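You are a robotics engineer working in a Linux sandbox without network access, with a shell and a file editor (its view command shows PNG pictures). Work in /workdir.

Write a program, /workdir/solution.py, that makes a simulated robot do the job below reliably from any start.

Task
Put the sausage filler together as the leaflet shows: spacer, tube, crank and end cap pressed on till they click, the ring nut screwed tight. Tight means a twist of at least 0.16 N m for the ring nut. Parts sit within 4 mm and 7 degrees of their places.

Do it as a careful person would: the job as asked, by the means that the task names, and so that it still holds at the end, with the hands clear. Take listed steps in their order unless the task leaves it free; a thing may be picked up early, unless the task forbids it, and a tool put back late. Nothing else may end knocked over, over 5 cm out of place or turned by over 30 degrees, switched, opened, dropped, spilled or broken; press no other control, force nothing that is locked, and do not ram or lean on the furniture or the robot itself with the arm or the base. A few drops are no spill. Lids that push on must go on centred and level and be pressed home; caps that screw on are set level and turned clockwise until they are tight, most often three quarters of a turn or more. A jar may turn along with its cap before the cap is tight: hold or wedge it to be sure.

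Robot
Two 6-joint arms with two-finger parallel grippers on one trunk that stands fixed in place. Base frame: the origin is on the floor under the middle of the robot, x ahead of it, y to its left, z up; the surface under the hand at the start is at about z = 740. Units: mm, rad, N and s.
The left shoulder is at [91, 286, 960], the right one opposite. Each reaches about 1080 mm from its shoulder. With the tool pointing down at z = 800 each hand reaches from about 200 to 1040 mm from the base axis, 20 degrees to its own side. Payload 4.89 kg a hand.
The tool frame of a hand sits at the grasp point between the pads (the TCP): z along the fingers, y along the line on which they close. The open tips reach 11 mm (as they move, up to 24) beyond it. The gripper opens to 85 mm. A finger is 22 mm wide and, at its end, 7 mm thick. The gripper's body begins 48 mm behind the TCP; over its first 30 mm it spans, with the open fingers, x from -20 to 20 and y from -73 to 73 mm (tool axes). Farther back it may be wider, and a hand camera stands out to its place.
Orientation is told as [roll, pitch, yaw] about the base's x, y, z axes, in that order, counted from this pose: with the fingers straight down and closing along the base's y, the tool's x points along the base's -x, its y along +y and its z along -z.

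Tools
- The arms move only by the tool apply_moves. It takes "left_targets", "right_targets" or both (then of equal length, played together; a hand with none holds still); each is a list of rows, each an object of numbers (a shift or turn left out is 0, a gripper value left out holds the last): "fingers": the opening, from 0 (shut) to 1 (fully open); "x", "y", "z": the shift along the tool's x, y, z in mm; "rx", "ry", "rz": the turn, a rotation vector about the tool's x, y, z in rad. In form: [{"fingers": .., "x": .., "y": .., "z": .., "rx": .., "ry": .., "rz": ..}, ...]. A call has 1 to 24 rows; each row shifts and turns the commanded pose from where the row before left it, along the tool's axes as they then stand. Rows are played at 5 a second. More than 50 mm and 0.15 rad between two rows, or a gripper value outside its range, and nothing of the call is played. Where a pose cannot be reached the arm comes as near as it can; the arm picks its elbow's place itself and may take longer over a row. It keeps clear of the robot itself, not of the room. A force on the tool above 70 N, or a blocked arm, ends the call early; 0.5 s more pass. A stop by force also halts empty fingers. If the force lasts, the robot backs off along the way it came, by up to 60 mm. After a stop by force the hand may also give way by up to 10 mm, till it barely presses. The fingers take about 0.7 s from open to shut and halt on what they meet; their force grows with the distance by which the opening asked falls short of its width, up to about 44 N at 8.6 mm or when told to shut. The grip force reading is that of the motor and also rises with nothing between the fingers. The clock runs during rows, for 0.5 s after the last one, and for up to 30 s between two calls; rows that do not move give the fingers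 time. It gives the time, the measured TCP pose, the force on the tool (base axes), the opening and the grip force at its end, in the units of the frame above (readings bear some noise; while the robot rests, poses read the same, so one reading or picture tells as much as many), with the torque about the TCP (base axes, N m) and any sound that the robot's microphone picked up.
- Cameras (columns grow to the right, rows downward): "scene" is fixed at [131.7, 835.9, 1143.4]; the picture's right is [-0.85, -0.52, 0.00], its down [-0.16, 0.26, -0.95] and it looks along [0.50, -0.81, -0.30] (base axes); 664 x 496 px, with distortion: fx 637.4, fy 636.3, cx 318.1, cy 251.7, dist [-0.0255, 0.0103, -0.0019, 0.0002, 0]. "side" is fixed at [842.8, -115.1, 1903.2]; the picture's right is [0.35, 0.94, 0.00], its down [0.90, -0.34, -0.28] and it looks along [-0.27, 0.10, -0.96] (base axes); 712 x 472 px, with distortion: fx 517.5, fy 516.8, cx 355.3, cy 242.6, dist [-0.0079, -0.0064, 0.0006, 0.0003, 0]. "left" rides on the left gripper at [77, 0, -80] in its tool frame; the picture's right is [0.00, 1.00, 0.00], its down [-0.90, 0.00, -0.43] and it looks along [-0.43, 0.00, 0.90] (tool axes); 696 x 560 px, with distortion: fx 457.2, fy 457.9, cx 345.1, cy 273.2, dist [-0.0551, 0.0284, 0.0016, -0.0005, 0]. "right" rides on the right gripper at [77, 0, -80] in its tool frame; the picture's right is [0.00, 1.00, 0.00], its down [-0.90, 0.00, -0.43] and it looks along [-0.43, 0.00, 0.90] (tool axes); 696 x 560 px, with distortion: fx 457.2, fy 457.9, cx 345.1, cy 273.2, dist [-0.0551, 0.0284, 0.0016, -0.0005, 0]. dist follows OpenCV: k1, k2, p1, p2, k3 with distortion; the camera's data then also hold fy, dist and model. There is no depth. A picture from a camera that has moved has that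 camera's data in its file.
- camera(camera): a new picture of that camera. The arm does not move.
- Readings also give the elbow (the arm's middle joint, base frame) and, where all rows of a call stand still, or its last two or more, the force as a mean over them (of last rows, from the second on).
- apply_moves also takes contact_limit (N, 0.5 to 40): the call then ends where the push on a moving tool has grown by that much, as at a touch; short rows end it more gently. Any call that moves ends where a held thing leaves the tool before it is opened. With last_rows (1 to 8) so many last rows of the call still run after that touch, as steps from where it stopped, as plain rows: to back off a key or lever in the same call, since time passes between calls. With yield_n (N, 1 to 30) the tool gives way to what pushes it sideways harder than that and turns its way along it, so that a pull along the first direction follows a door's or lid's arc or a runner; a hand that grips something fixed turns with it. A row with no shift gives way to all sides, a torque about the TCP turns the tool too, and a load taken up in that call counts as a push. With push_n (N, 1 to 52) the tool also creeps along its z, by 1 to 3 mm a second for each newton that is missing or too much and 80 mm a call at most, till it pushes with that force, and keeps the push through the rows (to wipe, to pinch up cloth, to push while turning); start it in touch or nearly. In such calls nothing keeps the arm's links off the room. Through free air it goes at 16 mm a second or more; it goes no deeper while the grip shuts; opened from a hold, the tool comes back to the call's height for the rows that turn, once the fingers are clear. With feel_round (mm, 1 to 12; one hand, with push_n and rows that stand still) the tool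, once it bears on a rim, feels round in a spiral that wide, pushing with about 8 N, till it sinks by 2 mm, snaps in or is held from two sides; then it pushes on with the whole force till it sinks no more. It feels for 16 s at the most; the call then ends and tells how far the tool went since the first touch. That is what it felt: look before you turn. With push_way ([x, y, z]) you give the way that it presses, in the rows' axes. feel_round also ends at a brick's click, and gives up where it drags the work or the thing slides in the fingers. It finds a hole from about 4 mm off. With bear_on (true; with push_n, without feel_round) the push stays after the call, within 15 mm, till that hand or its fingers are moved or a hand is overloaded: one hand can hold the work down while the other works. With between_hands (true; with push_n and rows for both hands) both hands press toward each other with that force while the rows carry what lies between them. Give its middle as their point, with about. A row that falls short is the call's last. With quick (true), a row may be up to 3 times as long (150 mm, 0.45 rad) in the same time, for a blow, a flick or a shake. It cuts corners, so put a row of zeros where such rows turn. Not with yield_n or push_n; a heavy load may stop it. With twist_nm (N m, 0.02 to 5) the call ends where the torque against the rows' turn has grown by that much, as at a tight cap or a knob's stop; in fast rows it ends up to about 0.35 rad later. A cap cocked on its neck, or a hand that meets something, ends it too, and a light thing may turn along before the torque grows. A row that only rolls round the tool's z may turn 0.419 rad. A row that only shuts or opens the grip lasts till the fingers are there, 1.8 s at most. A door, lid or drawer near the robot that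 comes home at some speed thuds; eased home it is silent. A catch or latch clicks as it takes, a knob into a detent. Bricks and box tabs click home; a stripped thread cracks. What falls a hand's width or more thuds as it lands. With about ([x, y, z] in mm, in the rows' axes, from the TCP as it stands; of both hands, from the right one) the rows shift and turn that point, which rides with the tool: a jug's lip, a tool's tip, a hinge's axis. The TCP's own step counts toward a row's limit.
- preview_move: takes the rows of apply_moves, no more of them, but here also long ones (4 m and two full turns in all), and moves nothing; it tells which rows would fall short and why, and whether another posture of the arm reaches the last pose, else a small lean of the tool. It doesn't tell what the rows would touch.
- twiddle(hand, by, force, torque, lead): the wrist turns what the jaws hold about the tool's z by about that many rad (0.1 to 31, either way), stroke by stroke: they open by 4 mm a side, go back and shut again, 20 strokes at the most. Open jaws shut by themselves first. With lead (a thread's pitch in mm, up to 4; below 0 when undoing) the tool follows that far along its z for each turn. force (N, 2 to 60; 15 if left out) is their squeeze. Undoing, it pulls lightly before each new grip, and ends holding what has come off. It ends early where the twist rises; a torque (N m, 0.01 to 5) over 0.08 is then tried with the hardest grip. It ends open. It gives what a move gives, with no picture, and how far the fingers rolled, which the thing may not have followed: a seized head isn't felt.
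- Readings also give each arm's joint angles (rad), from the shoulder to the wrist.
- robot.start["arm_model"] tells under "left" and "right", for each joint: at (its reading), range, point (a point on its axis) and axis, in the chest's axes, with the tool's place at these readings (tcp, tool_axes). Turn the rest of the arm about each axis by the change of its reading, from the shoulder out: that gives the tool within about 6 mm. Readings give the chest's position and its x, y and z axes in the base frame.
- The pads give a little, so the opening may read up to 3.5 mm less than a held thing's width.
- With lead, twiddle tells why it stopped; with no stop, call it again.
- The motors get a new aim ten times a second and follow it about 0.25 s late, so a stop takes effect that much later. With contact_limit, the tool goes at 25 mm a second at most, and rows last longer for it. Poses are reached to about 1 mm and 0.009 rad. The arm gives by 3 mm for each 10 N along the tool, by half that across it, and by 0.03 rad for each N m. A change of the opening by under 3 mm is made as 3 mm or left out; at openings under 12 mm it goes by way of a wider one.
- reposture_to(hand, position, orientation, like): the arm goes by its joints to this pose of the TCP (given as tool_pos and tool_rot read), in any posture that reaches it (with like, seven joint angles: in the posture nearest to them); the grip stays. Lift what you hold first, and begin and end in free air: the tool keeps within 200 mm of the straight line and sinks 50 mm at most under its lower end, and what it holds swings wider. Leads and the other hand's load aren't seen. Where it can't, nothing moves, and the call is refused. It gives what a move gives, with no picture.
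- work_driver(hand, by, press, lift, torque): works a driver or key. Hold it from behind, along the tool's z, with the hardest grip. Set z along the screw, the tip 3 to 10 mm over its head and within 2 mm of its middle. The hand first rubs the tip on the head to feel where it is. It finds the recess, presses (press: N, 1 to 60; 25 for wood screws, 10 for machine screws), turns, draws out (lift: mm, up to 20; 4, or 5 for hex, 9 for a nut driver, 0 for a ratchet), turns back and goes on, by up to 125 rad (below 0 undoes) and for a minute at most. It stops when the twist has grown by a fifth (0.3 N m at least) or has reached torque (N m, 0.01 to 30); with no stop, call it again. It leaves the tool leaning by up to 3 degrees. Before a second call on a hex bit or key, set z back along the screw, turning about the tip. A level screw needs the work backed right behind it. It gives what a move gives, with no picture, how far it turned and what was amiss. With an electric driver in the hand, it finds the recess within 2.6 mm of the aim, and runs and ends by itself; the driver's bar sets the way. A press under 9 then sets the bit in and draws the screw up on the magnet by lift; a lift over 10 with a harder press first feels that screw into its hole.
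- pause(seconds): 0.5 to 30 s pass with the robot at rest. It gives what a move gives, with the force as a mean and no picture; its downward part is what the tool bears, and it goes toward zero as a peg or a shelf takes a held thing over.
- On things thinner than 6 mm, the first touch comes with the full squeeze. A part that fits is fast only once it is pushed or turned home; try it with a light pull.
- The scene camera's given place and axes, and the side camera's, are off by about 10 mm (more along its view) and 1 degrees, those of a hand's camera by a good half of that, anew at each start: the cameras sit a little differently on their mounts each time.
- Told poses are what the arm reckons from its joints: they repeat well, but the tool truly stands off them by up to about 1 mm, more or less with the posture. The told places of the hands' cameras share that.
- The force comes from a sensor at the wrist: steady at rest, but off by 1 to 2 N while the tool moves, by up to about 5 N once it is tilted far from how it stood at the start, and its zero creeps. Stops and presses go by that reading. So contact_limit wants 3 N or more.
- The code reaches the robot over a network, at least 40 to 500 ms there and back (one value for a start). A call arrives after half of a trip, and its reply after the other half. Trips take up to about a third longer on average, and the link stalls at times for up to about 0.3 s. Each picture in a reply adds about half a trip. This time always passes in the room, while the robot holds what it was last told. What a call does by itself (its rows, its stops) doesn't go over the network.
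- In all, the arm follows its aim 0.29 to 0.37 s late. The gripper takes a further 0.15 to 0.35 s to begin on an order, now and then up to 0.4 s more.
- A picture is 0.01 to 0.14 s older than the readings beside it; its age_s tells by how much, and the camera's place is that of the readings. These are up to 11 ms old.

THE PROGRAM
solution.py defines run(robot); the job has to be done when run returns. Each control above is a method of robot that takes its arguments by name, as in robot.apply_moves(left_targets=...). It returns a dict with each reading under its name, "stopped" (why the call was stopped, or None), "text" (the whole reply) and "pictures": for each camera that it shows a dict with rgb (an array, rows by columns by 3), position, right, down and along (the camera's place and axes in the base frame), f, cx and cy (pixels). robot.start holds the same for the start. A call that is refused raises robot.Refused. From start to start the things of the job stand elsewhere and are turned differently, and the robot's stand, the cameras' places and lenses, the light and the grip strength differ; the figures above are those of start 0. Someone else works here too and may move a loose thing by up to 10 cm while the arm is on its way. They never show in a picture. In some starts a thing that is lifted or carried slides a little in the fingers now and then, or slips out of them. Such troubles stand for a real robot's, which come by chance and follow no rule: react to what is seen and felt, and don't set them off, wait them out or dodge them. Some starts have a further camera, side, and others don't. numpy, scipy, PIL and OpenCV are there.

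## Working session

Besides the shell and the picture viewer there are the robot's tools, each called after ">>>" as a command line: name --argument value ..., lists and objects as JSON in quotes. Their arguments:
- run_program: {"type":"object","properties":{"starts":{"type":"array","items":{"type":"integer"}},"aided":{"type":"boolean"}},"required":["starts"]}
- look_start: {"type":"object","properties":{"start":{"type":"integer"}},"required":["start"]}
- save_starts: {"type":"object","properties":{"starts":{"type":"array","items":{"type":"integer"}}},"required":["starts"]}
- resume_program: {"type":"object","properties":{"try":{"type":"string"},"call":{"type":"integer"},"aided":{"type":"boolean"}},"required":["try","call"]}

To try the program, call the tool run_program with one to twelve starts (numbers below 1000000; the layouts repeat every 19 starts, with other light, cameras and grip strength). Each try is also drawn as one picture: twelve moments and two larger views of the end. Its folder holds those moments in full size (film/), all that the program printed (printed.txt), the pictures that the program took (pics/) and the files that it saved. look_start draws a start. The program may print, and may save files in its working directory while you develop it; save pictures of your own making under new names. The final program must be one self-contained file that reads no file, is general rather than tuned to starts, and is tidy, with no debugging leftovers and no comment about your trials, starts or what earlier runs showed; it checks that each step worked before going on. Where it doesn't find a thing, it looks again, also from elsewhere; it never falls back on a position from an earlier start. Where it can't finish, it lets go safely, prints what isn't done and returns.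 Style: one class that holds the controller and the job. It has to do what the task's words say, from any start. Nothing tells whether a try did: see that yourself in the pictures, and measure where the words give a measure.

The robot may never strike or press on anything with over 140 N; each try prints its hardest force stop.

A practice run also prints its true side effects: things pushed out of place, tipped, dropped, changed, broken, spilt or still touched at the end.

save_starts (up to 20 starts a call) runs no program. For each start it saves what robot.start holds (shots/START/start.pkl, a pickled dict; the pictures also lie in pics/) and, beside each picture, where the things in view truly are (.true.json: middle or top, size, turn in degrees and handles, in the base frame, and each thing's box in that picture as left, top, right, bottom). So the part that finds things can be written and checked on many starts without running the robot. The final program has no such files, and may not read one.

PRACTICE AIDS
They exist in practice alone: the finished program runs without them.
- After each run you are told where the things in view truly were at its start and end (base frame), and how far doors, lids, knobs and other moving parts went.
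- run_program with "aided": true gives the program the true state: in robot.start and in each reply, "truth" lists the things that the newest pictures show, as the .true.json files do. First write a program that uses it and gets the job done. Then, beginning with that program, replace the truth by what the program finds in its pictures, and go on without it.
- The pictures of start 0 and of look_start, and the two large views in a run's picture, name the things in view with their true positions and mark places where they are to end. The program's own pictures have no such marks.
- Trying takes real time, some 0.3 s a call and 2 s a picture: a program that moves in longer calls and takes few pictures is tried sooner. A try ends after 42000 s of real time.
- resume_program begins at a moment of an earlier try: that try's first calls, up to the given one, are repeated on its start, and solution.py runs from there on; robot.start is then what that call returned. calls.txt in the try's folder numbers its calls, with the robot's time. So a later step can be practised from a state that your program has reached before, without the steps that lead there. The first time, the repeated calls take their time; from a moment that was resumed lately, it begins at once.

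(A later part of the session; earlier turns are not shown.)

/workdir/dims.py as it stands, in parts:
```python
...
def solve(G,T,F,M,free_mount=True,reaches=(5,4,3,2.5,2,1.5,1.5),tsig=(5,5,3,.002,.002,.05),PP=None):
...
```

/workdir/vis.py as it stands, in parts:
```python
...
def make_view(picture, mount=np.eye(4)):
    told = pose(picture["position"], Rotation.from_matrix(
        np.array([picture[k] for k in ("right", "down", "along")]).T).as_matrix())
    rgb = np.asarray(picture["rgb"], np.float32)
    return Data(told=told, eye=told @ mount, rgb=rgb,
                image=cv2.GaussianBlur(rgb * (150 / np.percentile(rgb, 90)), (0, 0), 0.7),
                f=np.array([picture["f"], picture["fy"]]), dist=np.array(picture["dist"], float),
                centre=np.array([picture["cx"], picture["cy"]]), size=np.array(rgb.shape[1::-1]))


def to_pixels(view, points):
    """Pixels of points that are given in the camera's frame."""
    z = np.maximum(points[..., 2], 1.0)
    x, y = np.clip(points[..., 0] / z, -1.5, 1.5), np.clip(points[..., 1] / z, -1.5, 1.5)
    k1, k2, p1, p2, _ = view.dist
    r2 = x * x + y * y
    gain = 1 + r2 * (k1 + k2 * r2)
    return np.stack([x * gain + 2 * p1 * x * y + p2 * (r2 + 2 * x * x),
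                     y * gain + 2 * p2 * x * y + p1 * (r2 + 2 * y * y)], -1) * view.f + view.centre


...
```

View /workdir/tmp/all_side.png

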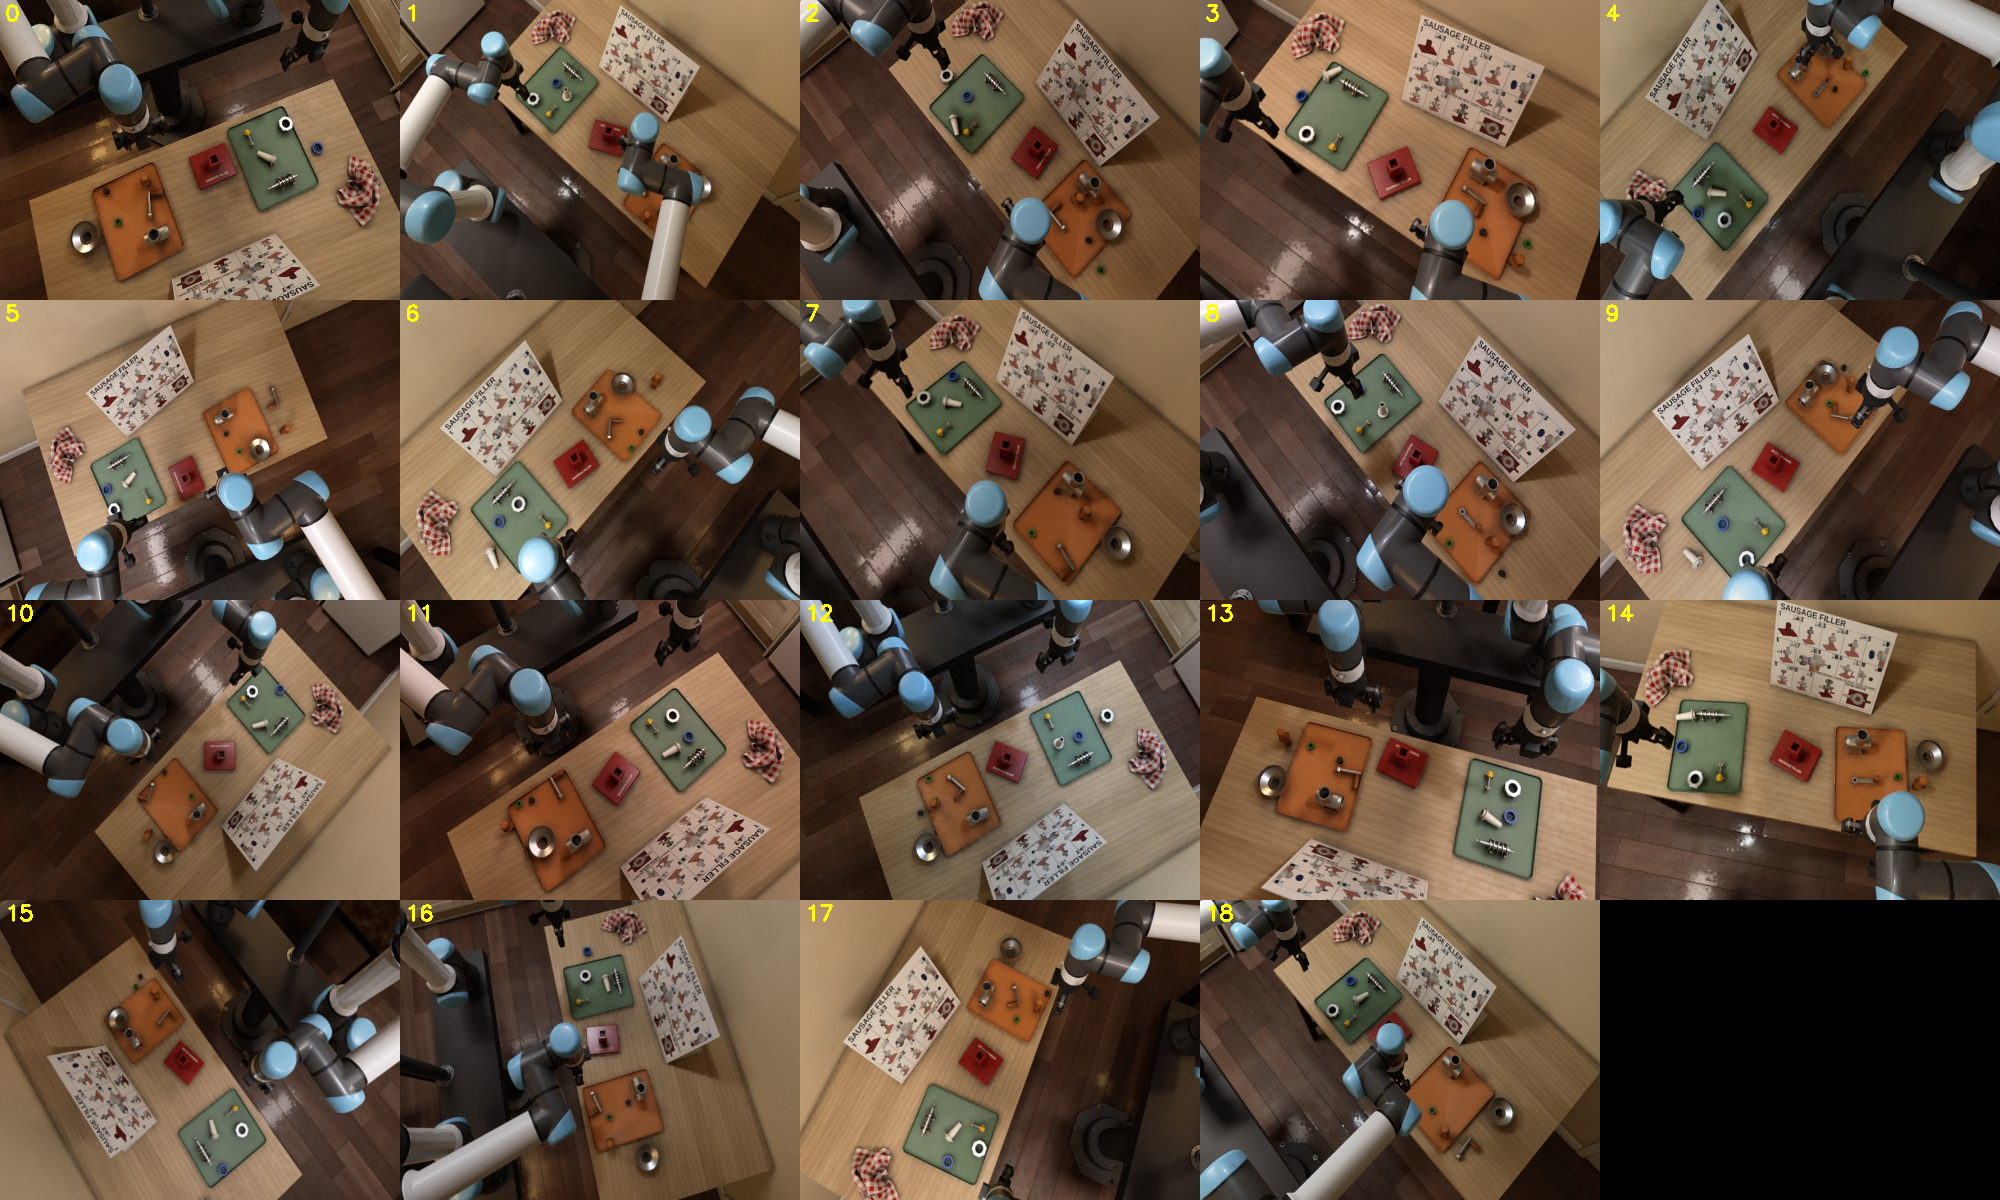

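```bash
mkdir -p /workdir/src && cd /workdir/src && cat > a_geometry.py <<'E'
"""Puts the sausage filler together, step by step as its leaflet shows.

Every part has a small solid model. The hand cameras find the parts by matching the models' edges, and the same
models keep the hands clear of what lies about. Lengths are in mm, and angles in degrees unless they are the robot's.
"""
import itertools
from types import SimpleNamespace as Data

import cv2
import numpy as np
from scipy.optimize import least_squares
from scipy.spatial.transform import Rotation

EX, EY, EZ = np.eye(3)
SAME = np.eye(4)


# ---------------------------------------------------------------- poses (4 x 4)

def length(v):
    return np.linalg.norm(v, axis=-1)


def unit(v):
    return np.asarray(v, float) / (length(v)[..., None] + 1e-12)


def pose(place=(0, 0, 0), axes=np.eye(3)):
    T = np.eye(4)
    T[:3, :3], T[:3, 3] = axes, place
    return T


def shift(x=0, y=0, z=0):
    return pose((x, y, z))


def turn(axis, degrees):
    return pose(axes=cv2.Rodrigues(np.radians(degrees) * unit(axis))[0])


def twist(v):
    """The pose for a shift and a rotation vector."""
    return pose(v[:3], cv2.Rodrigues(np.array(v[3:], float))[0])


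def untwist(T):
    return np.r_[T[:3, 3], Rotation.from_matrix(T[:3, :3]).as_rotvec()]


def inv(T):
    return pose(-T[:3, :3].T @ T[:3, 3], T[:3, :3].T)


def moved(T, points):
    return np.asarray(points, float) @ T[:3, :3].T + T[:3, 3]


def frame(z, y, place=(0, 0, 0)):
    """The pose with this z axis and with its y axis as near as can be to y."""
    z = unit(z)
    x = unit(np.cross(y, z))
    return pose(place, np.c_[x, np.cross(z, x), z])


def angle(a, b):
    return np.degrees(np.arccos(np.clip(unit(a) @ unit(b), -1, 1)))


def heading(v):
    return np.degrees(np.arctan2(v[1], v[0]))


def along_path(start, waypoints, stride=45.0, swing=0.14):
    """The poses on straight lines from start through the waypoints, at most a stride and a swing (rad) apart."""
    poses = []
    for end in waypoints:
        step = untwist(inv(start) @ end)
        count = int(max(length(step[:3]) / stride, length(step[3:]) / swing)) + 1
        poses += [start @ twist(step * (i + 1) / count) for i in range(count)]
        start = end
    return poses


# ---------------------------------------------------------------- solids

def lathe(outline, at=SAME, soft=()):
    """A turned solid round the z of `at`; the soft corners of its (r, z) outline show no edge."""
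    a = np.array(outline, float)
    b = np.roll(a, -1, 0)
    normals = unit((b - a)[:, ::-1] * (1, -1))
    normals *= np.sign(np.sum(a[:, 0] * b[:, 1] - a[:, 1] * b[:, 0]))
    return Data(kind="lathe", a=a, b=b, normals=normals, at=at, back=inv(at), soft=soft)


def block(x, y, z, at=SAME):
    lo, hi = np.sort(np.array([x, y, z], float)).T
    return Data(kind="block", lo=lo, hi=hi, at=at, back=inv(at))


def ring(radius, at):
    """A circle that shows as an edge and fills no room."""
    return Data(kind="ring", radius=radius, at=at, back=inv(at))


def circle_samples(r, z, step):
    count = max(12, int(2 * np.pi * r / step))
    t = np.arange(count) * 2 * np.pi / count
    return np.c_[r * np.cos(t), r * np.sin(t), z + 0 * t], np.c_[-np.sin(t), np.cos(t), 0 * t]


def line_samples(p, q, step):
    count = int(length(q - p) / step + 0.5)
    return p + (np.arange(count)[:, None] + 0.5) / max(count, 1) * (q - p), np.tile(unit(q - p), (count, 1))


def solid_edges(solid, eye, step):
    """Points and tangents on the edges and outlines of a solid, for an eye at this place."""
    eye = moved(solid.back, eye)
    runs = []
    if solid.kind == "ring":
        runs.append(circle_samples(solid.radius, 0, step))
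    elif solid.kind == "lathe":
        far, bearing = np.hypot(*eye[:2]), np.arctan2(eye[1], eye[0])
        for i, ((r, z), (r2, z2), (nr, nz)) in enumerate(zip(solid.a, solid.b, solid.normals)):
            if r > 0:
                points, tangents = circle_samples(r, z, step)
                if i in solid.soft:
                    facing = solid.normals[[i - 1, i]] @ [points[:, :2] @ eye[:2] / r - r, eye[2] - points[:, 2]]
                    outline = facing[0] * facing[1] < 0
                    points, tangents = points[outline], tangents[outline]
                runs.append((points, tangents))
            if nr > 0.05:
                cosine = (r * nr - nz * (eye[2] - z)) / (nr * max(far, 1e-6))
                for side in (-1, 1) if abs(cosine) < 1 else ():
                    t = bearing + side * np.arccos(cosine)
                    out = np.array([np.cos(t), np.sin(t), 0])
                    runs.append(line_samples(r * out + z * EZ, r2 * out + z2 * EZ, step))
    else:
        for axis, high in itertools.product(range(3), ((0, 0), (0, 1), (1, 0), (1, 1))):
            p, q = (np.where(np.insert(high, axis, end), solid.hi, solid.lo) for end in (0, 1))
            runs.append(line_samples(p, q, step))
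    points, tangents = (np.vstack(run) for run in zip(*runs))
    return moved(solid.at, points), tangents @ solid.at[:3, :3].T


def hidden_by(solid, points, eye):
    """Which of the points the solid hides from the eye."""
    if solid.kind == "ring":
        return np.zeros(len(points), bool)
    p = moved(solid.back, points)
    d = moved(solid.back, eye) - p
    far, d = length(d), unit(d) + 1e-12
    if solid.kind == "block":
        t = np.sort([(solid.lo + 0.02 - p) / d, (solid.hi - 0.02 - p) / d], 0)
        return np.minimum(t[1].min(1), far) > np.maximum(t[0].max(1), 0.3)
    nr, nz = solid.normals.T
    offset = np.sum(solid.normals * solid.a, 1) - nz * p[:, 2:]
    slope = -nz * d[:, 2:]
    a = nr ** 2 * np.sum(d[:, :2] ** 2, 1)[:, None] - slope ** 2 + 1e-14
    b = nr ** 2 * np.sum(d[:, :2] * p[:, :2], 1)[:, None] - slope * offset
    c = nr ** 2 * np.sum(p[:, :2] ** 2, 1)[:, None] - offset ** 2
    square = np.where(nr == 0, 0, b * b - a * c)
    lo, hi = np.minimum(solid.a, solid.b) - 1e-3, np.maximum(solid.a, solid.b) + 1e-3
    hidden = np.zeros(len(p), bool)
    for sign in (-1, 1):
        t = (-b + sign * np.sqrt(np.abs(square))) / a
        r = np.hypot(p[:, :1] + t * d[:, :1], p[:, 1:2] + t * d[:, 1:2])
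        z = p[:, 2:] + t * d[:, 2:]
        hidden |= np.any((square >= 0) & (t > 0.3) & (t < far[:, None]) & (r >= lo[:, 0]) & (r <= hi[:, 0])
                         & (z >= lo[:, 1]) & (z <= hi[:, 1]), 1)
    return hidden


def distance_to(solid, points):
    """How far the points are from a solid; below zero inside it."""
    if solid.kind == "ring":
        return np.full(len(points), np.inf)
    p = moved(solid.back, points)
    if solid.kind == "block":
        out = np.maximum(solid.lo - p, p - solid.hi)
        return length(np.maximum(out, 0)) + np.minimum(out.max(1), 0)
    p = np.c_[length(p[:, :2]), p[:, 2]][:, None]
    run = solid.b - solid.a
    t = np.clip(np.sum((p - solid.a) * run, 2) / np.sum(run * run, 1), 0, 1)
    crossed = (((solid.a[:, 1] > p[..., 1]) != (solid.b[:, 1] > p[..., 1]))
               & (solid.a[:, 0] + (p[..., 1] - solid.a[:, 1]) * run[:, 0] / (run[:, 1] + 1e-12) > p[..., 0]))
    return length(p - solid.a - t[..., None] * run).min(1) * np.where(crossed.sum(1) % 2, -1, 1)


def shape(solids, hull=()):
    """A thing made of solids. Those of its hull fill room and hide what is behind them, but show no edges."""
    bulk = [*solids, *hull]
    cloud = np.vstack([solid_edges(solid, eye, 7.0)[0] for solid in bulk for eye in (1e4 * EX, 1e4 * EY)])
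    cloud = cloud[np.unique(np.round(cloud / 3), axis=0, return_index=True)[1]]
    middle = (cloud.min(0) + cloud.max(0)) / 2
    return Data(solids=solids, bulk=bulk, cloud=cloud, middle=middle, radius=length(cloud - middle).max() + 5)


E
cat > b_pictures.py <<'E'
# ---------------------------------------------------------------- pictures

def make_view(picture, mount, screens):
    """A picture with its camera's pose; screens are the (shape, pose) pairs that stood in its way."""
    axes = np.array([picture[key] for key in ("right", "down", "along")]).T
    told = pose(picture["position"], Rotation.from_matrix(axes).as_matrix())
    rgb = np.asarray(picture["rgb"], np.float32)
    image = cv2.GaussianBlur(rgb * float(150 / max(np.percentile(rgb, 90), 1)), (0, 0), 0.7)
    return Data(told=told, eye=told @ mount, image=image, screens=screens, maps=None,
                f=np.array([picture["f"], picture["fy"]]), dist=np.array(picture["dist"], float),
                centre=np.array([picture["cx"], picture["cy"]]), size=np.array(rgb.shape[1::-1]))


def to_pixels(view, points):
    """Pixels of points that are given in the camera's frame."""
    z = np.maximum(points[..., 2], 1.0)
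    x, y = np.clip(points[..., 0] / z, -1.5, 1.5), np.clip(points[..., 1] / z, -1.5, 1.5)
    k1, k2, p1, p2, _ = view.dist
    r2 = x * x + y * y
    gain = 1 + r2 * (k1 + k2 * r2)
    return np.stack([x * gain + 2 * p1 * x * y + p2 * (r2 + 2 * x * x),
                     y * gain + 2 * p2 * x * y + p1 * (r2 + 2 * y * y)], -1) * view.f + view.centre


def project(view, points):
    return to_pixels(view, moved(inv(view.eye), points))


def sample(image, pixels):
    pixels = pixels.astype(np.float32)
    return cv2.remap(image, pixels[..., 0], pixels[..., 1], cv2.INTER_LINEAR, borderMode=cv2.BORDER_REPLICATE)


def in_sight(view, points, screens):
    """Which of the points (base frame) lie in the picture and behind no screen."""
    pixels, eye = project(view, points), view.eye[:3, 3]
    seen = np.all((pixels > 4) & (pixels < view.size - 5), 1)
    rays = unit(points - eye)
    for thing, T in [*view.screens, *screens]:
        near = seen & (length(np.cross(rays, moved(T, thing.middle) - eye)) < thing.radius)
        for solid in thing.bulk if near.any() else ():
            seen[near] &= ~hidden_by(solid, moved(inv(T), points[near]), moved(inv(T), eye))
    return seen


def edges(thing, T, view, screens=(), step=2.0):
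    """Edge points and tangents (in the thing's frame) that the view shows of a thing at pose T."""
    eye = moved(inv(T), view.eye[:3, 3])
    points, tangents = (np.vstack(run) for run in zip(*(solid_edges(solid, eye, step) for solid in thing.solids)))
    seen = in_sight(view, moved(T, points), [(thing, T), *screens])
    return points[seen], tangents[seen]


def pixel_normals(view, T, points, tangents):
    """Pixels of a thing's edge points, the edges' normals there, and how little each is foreshortened."""
    pixels = project(view, moved(T, points))
    along = project(view, moved(T, points + 0.1 * tangents)) - pixels
    full = 0.1 * view.f[0] / length(moved(T, points) - view.eye[:3, 3])
    return pixels, unit(along)[:, ::-1] * (1, -1), np.minimum(length(along) / full, 1)


def clearness(slope, brightness):
    """From 0 for grain or shading to 1 for a plain edge."""
    level = (slope / (2.5 + 0.025 * brightness)) ** 3
    return level / (1 + level)


def find_edges(view, pixels, normals, reach):
    """For each point the offset (px) along its normal to the likeliest edge, and that edge's clearness."""
    offsets = np.arange(-np.ceil(reach) - 1, np.ceil(reach) + 1.1, 0.5)
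    line = pixels[:, None] + offsets[:, None] * normals[:, None]
    side = (normals[:, ::-1] * (1, -1))[:, None]
    profile = sum(sample(view.image, line + k * side) for k in (-1.5, 0, 1.5)) / 3
    slope = length(profile[:, 2:] - profile[:, :-2])
    before, here, after = slope[:, :-2], slope[:, 1:-1], slope[:, 2:]
    clear = clearness(here, profile[:, 2:-2].mean(2)) * ((here >= before) & (here > after))
    where = offsets[2:-2] + 0.25 * (before - after) / np.minimum(before - 2 * here + after, -1e-6)
    best = np.argmax(clear * here ** 0.3 * np.exp(-0.5 * (offsets[2:-2] / (0.7 * reach)) ** 2), 1)
    rows = np.arange(len(best))
    return np.clip(where[rows, best], -reach - 1, reach + 1), clear[rows, best]


def edge_maps(image, spread):
    """For each of eight directions of the normal: how clear an edge runs through or near each pixel."""
    gx, gy = (cv2.Sobel(image, cv2.CV_32F, *order, scale=1 / 8) for order in ((1, 0), (0, 1)))
    xx, xy, yy = (cv2.GaussianBlur(np.sum(a * b, 2), (0, 0), 0.8) for a, b in ((gx, gx), (gx, gy), (gy, gy)))
    slope = np.sqrt(np.hypot(xx - yy, 2 * xy))
    clear = clearness(slope, image.mean(2)) * np.minimum(slope / (cv2.blur(slope, (7, 7)) + 0.1), 1.5) / 1.5
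    twice = np.arctan2(2 * xy, xx - yy)
    return np.array([cv2.GaussianBlur(cv2.dilate(clear * np.maximum(np.cos(twice - k * np.pi / 4), 0) ** 2,
                                                 np.ones((2 * spread + 1,) * 2)), (0, 0), spread)
                     for k in range(8)])


def direction_bins(normals):
    return np.round(np.arctan2(normals[:, 1], normals[:, 0]) * 8 / np.pi).astype(int) % 8


def peaks(scores, count, apart):
    """The (row, column) places of the highest local maxima."""
    scores = np.asarray(scores, np.float32)
    places = np.argwhere(scores >= cv2.dilate(scores, np.ones((2 * apart + 1,) * 2)))
    return places[np.argsort(-scores[tuple(places.T)])[:count]]


def fit(thing, guess, views, pivot, spread, screens=()):
    """The pose near a guess at which a thing's edges suit the views best, and the share of them that is seen there.

    spread tells how far the guess may be off: three shifts along and three turns about the axes of the pivot.
    """
    sigma = np.r_[spread[:3], np.radians(spread[3:])]

    def posed(x):
        return pivot @ twist(x * sigma) @ inv(pivot) @ guess

    def slopes(view, x, points):
        pixels = project(view, moved(posed(x), points))
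        return np.stack([project(view, moved(posed(x + d), points)) - pixels for d in 1e-3 * np.eye(6)], -1) * 1e3

    def first_tries(view):
        points, tangents = edges(thing, guess, view, screens, max(2.0, thing.radius / 25))
        if len(points) < 10:
            return []
        if view.maps is None:
            view.maps = edge_maps(view.image, 1)
        pixels, normals, _ = pixel_normals(view, guess, points, tangents)
        gain = slopes(view, np.zeros(6), points).mean(0)
        du, dv = (np.linspace(-reach, reach, min(int(reach) + 1, 45) | 1) for reach in 3 * length(gain))
        u, v = (np.clip(pixels[:, i, None] + d + 0.5, 0, view.size[i] - 1).astype(int) for i, d in enumerate((du, dv)))
        scores = view.maps[direction_bins(normals)[:, None, None], v[:, :, None], u[:, None, :]].mean(0)
        return [np.linalg.pinv(gain) @ (du[j], dv[i]) for i, j in peaks(scores, 2, 2)]

    def refined(x):
        for i, reach in enumerate((7, 5, 4, 3, 2.5, 2, 1.5, 1.5)):
            if i in (0, 4):
                outlines = [(view, *edges(thing, posed(x), view, screens)) for view in views]
            normal, pull, hits, total = np.eye(6), -x, 0.0, 1e-9
            for view, points, tangents in (outline for outline in outlines if len(outline[1])):
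                pixels, normals, weights = pixel_normals(view, posed(x), points, tangents)
                offsets, clear = find_edges(view, pixels, normals, reach)
                J = np.einsum("nk,nkj->nj", normals, slopes(view, x, points))
                trust = 0.25 * weights * clear / (1 + (offsets / (0.6 * reach)) ** 2)
                normal, pull = normal + J.T @ (J * trust[:, None]), pull + J.T @ (trust * offsets)
                hits += np.sum(weights * clear * np.exp(-0.5 * (offsets / 1.2) ** 2))
                total += np.sum(weights)
            x = x + np.linalg.solve(normal, pull)
        return x, hits / (total + 10)

    x, share = max((refined(x) for x in [np.zeros(6), *first_tries(views[-1])]),
                   key=lambda result: result[1] - 0.004 * result[0] @ result[0])
    return posed(x), share


E
cat > c_models.py <<'E'
# ---------------------------------------------------------------- the robot's body

SIDES = {"left": 1, "right": -1}
DOWN = frame(-EZ, EY)
CAMERA = frame((-0.43, 0, 0.903), (-1, 0, 0), (77, 0, -80))
GIVE = np.array([0.15, 0.15, 0.3])    # mm per N along the tool's axes


def tip_reach(opening):
    """How far the fingertips stand out beyond the tool's origin."""
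    return np.interp(opening, (0, 25, 45, 60, 72, 85), (24.1, 23.9, 21.7, 19.1, 15.8, 10.7))


def hand_shape(opening):
    half, tip = opening / 2, tip_reach(opening)
    solids = [block((-21, 21), (-39, 39), (-85, -47)), lathe([(0, -270), (41, -270), (41, -84), (0, -84)])]
    for s in (-1, 1):
        solids += [block((-12, 12), (s * (half - 1), s * (half + 8)), (tip - 39, tip + 1)),
                   block((-15, 15), (s * (half + 2), s * (half + 18)), (tip - 50, tip - 8)),
                   block((-20, 20), (s * (0.5 * half + 7), s * (0.45 * half + 55)), (tip - 100, tip - 43))]
    return shape(solids)


def hand_balls(opening):
    """Balls (x, y, z, radius) that fill the hand, in the tool's frame."""
    half, tip = opening / 2, tip_reach(opening)
    balls = [(0, -18, -68, 22), (0, 18, -68, 22), (0, 0, -105, 45), (0, 0, -150, 44), (0, 0, -195, 44),
             (-40, 0, -103, 25), (55, 0, -105, 18), (83, 0, -92, 27)]
    for s in (-1, 1):
        balls += [(x, s * (half + 3.2), tip - z, 3.1) for x in (-8, -2.7, 2.7, 8) for z in (3, 8, 14, 21, 29)]
        balls += [(x, s * (half + 10), tip - z, 7) for x in (-6, 6) for z in (17, 30, 44)]
        balls += [(x, s * (0.47 * half + y), tip - z, 11) for x in (-9, 9) for y in (20, 43) for z in (54, 76)]
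    return np.array(balls)


def posture(hand, poses):
    """For tool poses: how far the arm is from its limits (above zero is inside), and balls that fill its wrist."""
    side = SIDES[hand]
    x, y, z, place = np.moveaxis(np.asarray(poses)[:, :3], 2, 0)
    wrist = place - 242 * z
    out = wrist - (60, 420 * side, 960)
    pan = np.arctan2(out[:, 1], out[:, 0]) + side * np.arcsin(np.minimum(134 / length(out[:, :2]), 1))
    across = np.c_[-np.sin(pan), np.cos(pan), 0 * pan]
    link = np.cross(z, across)
    bend, link = length(link), unit(link)
    stretch = length(out - 100 * link + 134 * side * across)
    roll = np.arctan2(np.sum(y * link, 1), -np.sum(x * link, 1))
    margins = np.c_[(805 - stretch) / 40, (stretch - 280) / 40, (bend - 0.3) / 0.1, (2.93 - np.abs(roll)) / 0.25]
    centres = [wrist + 15 * link, *(wrist - 100 * link + side * k * across for k in (-10, 65, 140))]
    return margins, np.stack([np.c_[centre, np.full(len(centre), 55)] for centre in centres], 1)


# ---------------------------------------------------------------- the parts

TABLE = 740
TRAY_FLOOR = 4
AXIAL = frame(EX, EY)


def grip(lean, z, width, pad, spare=14, turns=range(0, 360, 15), at=SAME):
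    """A way to take a part across the z of `at`, turned about it by any of the turns.

    The hand leans from that axis toward its x, the camera trailing. The axis' point z lies on a point of the pads:
    pad tells how far that is from their middle and from their tips.
    """
    lean = np.radians(lean)
    tool = frame((-np.sin(lean), 0, -np.cos(lean)), EY, (0, 0, z)) @ shift(-pad[0], 0, pad[1] - tip_reach(width))
    return [Data(tool=at @ turn(EZ, a) @ tool, point=moved(at, (0, 0, z)), width=width, opening=width + spare)
            for a in turns]


def part(solids, hull=(), hand=None, seat=SAME, entry=0, grips=(), handles=(), rests=((SAME, 0),), period=0,
         clicks=False):
    """A part of the filler, in a frame in which it goes on along -z.

    seat is its pose in the barrel's frame, and entry how far from there it first meets the others. It is put on with
    one of its grips; its handles only serve to lay it down anew. A rest is a way to lie, with its height over the
    floor, and period the turn about its z after which it is the same again (0 for a round part).
    """
    thing = shape(solids, hull)
    rests = [shift(z=height - moved(T, thing.cloud)[:, 2].min()) @ T for T, height in rests]
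    return Data(**vars(thing), hand=hand, seat=seat, entry=entry, grips=grips, handles=handles, rests=rests,
                period=period, clicks=clicks)


def at_front(x):
    return frame(-EX, EY, (x, 0, 0))


def at_rear(x):
    return frame(EX, -EY, (x, 0, 0))


CORNER = (-11, 0)
BORE_HEIGHT = 129
NECK = shift(x=4)
HANDLE = shift(x=73)
LYING = turn(EY, -90)
PARTS = {
    "stand": part(
        [block((-79.8, 79.8), (-64.8, 64.8), (6.9, 13.7)), block((-20, 20), (-20, 20), (13.7, 70)),
         *(block((12.7 * s, 20 * s), (-20, 20), (70, 100)) for s in (-1, 1)),
         *(block((-12.7, 12.7), (12.7 * s, 20 * s), (70, 100)) for s in (-1, 1)),
         *(ring(3.5, frame(EY, EZ, (0, 20.03 * s, 84))) for s in (-1, 1))],
        hull=[block((-76, 76), (-61, 61), (0, 7))], seat=shift(z=-BORE_HEIGHT), period=180,
        grips=[g for lean in (0, 20) for g in grip(lean, 78, 40, (0, 18), 30, range(0, 360, 90))]),
    "barrel": part(
        [lathe([(17.6, -44), (22.5, -44), (23, -42), (23, 32.4), (23, 44), (6.5, 44), (6.5, 32.4), (17.6, 32.4)],
               AXIAL, soft=(2,)),
         lathe([(16, 12), (20, 12), (20, 69.5), (17, 69.5), (16, 68.5)], NECK),
         block((-17.7, 17.7), (-16, 16), (-29, -22)), block((-12, 12), (-12, 12), (-56.5, -29))],
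        hand="right", entry=28, period=360, rests=[(SAME, 1)],
        grips=[g for lean in (0, 15, 30) for g in grip(lean, 50, 40, (0, 15), 24, range(0, 360, 30), NECK)]),
    "lock pin": part(
        [lathe([(0, 0), (1.2, 0), (3, 4), (3, 46), (10, 46), (10, 64), (8, 66), (0, 66)], soft=(2,))],
        hand="left", seat=frame(-EY, EX, (0, 26, 84 - BORE_HEIGHT)) @ turn(EZ, 180), entry=46, rests=[(LYING, 9)],
        grips=grip(60, 50.8, 20, (11, 6), 12, range(0, 360, 5))),
    "auger": part(
        [lathe([(0, 0), (3, 0), (3, 9), (4.4, 9), (4.4, 23), (6, 23), (6, 47), (16.5, 47), (16.5, 50), (9, 50),
                (9, 115.3), (4, 115.3), (4, 128), (0, 128)])],
        hull=[lathe([(0, 50.5), (17, 50.5), (17, 114), (0, 114)])],
        hand="left", seat=at_front(79), entry=123, rests=[(LYING, 6)],
        grips=grip(90, 88, 34, (0, 8), 16, range(0, 360, 5))),
    "spacer": part(
        [lathe([(14.5, 0), (17.2, 0), (17.2, 6), (22.5, 6), (22.5, 16), (15.3, 16), (14.5, 15.2)]),
         lathe([(5.4, 0), (7.7, 0), (7.7, 6.4), (5.4, 6.4)])],
        hand="left", seat=at_front(-38), entry=11, clicks=True, grips=grip(44, 6.3, 45, CORNER)),
    "tube": part(
        [lathe([(11, 0), (14, 0), (14, 8.4), (22.5, 8.4), (22.5, 10.7), (13.7, 10.7), (9.5, 76), (7.3, 76)])],
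        hand="left", seat=at_front(-45.6), entry=9, clicks=True, rests=[(SAME, 0), (turn(EY, -101), 0)],
        grips=[*grip(90, 27, 25.5, (0, 8), 14, range(0, 360, 10)), *grip(44, 14, 26.5, CORNER)]),
    "ring nut": part(
        [lathe([(23.5, 0), (27.5, 0), (27.5, 30), (16.5, 30), (16.5, 27), (23.5, 27)])],
        hand="left", seat=at_front(-29.5), entry=92, grips=grip(45, 4, 56, CORNER, 16)),
    "thrust collar": part(
        [lathe([(6.9, 0), (13, 0), (13, 11), (7.7, 11), (6.9, 10.2)])],
        hand="right", seat=at_rear(44), entry=35, grips=grip(44, 1.3, 26, CORNER)),
    "crank": part(
        [lathe([(5.1, 0), (12, 0), (12, 13.5), (5.1, 13.5)]), block((10, 84), (-6, 6), (1, 9)),
         lathe([(0, 9), (6.7, 9), (10.4, 41), (9.1, 57), (7, 60), (0, 60)], HANDLE, soft=(2, 3, 4))],
        hand="right", seat=at_rear(55.5) @ turn(EZ, 180), entry=24, period=360, clicks=True,
        rests=[(SAME, 0), (turn(EX, 86), 0), (turn(EX, -86), 0)],
        grips=grip(44, 1.8, 24, CORNER, 14, (150, 165, 180, 195, 210)),
        handles=[g for lean in (40, 50) for g in grip(lean, 40, 21, (5, 5), 14, (75, 90, 105, 255, 270, 285), HANDLE)]),
    "end cap": part(
        [lathe([(0, 0), (11, 0), (11, 16), (9, 18), (0, 18)])],
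        hand="right", seat=at_rear(70), entry=9, clicks=True, grips=grip(44, 3, 22, CORNER)),
    "hopper": part(
        [lathe([(20.5, 0), (23.5, 0), (23.5, 18), (52.2, 30), (52.2, 48), (49.6, 48), (49.6, 32), (25.6, 21),
                (17, 21), (16, 20), (16, 18), (20.5, 18)])],
        hand="right", seat=NECK @ shift(z=51.5), entry=18,
        grips=[g for a in range(0, 360, 15) for flip in (0, 180) for lean in (0, 20)
               for g in grip(lean, 41, 3.5, (0, 6), 20, (flip,), turn(EZ, a) @ shift(y=50.5))]),
    "pusher": part(
        [lathe([(0, 0), (14, 0), (15, 2), (15, 44), (21, 44), (21, 49), (11, 49), (11, 77), (14, 82), (14, 89),
                (11, 91), (0, 91)], soft=(1, 2, 7, 8, 9, 10))],
        hand="right", seat=NECK @ shift(z=28.5), entry=44,
        grips=[g for lean in (0, 20) for g in grip(lean, 85, 28, (0, 12), 20, range(0, 360, 30))]),
}
TRAY = part([*(block((132.3 * s, 134.6 * s), (-145, 145), (4, 12)) for s in (-1, 1)),
             *(block((-115, 115), (162.5 * s, 164.6 * s), (4, 12)) for s in (-1, 1))],
            hull=[block((-133, 133), (-163, 163), (0, TRAY_FLOOR))], period=180)
NECK_HOLDS = grip(45, 52, 40, (0, 11), 24, range(0, 360, 15), NECK)


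E
```

```text
(no output)
```

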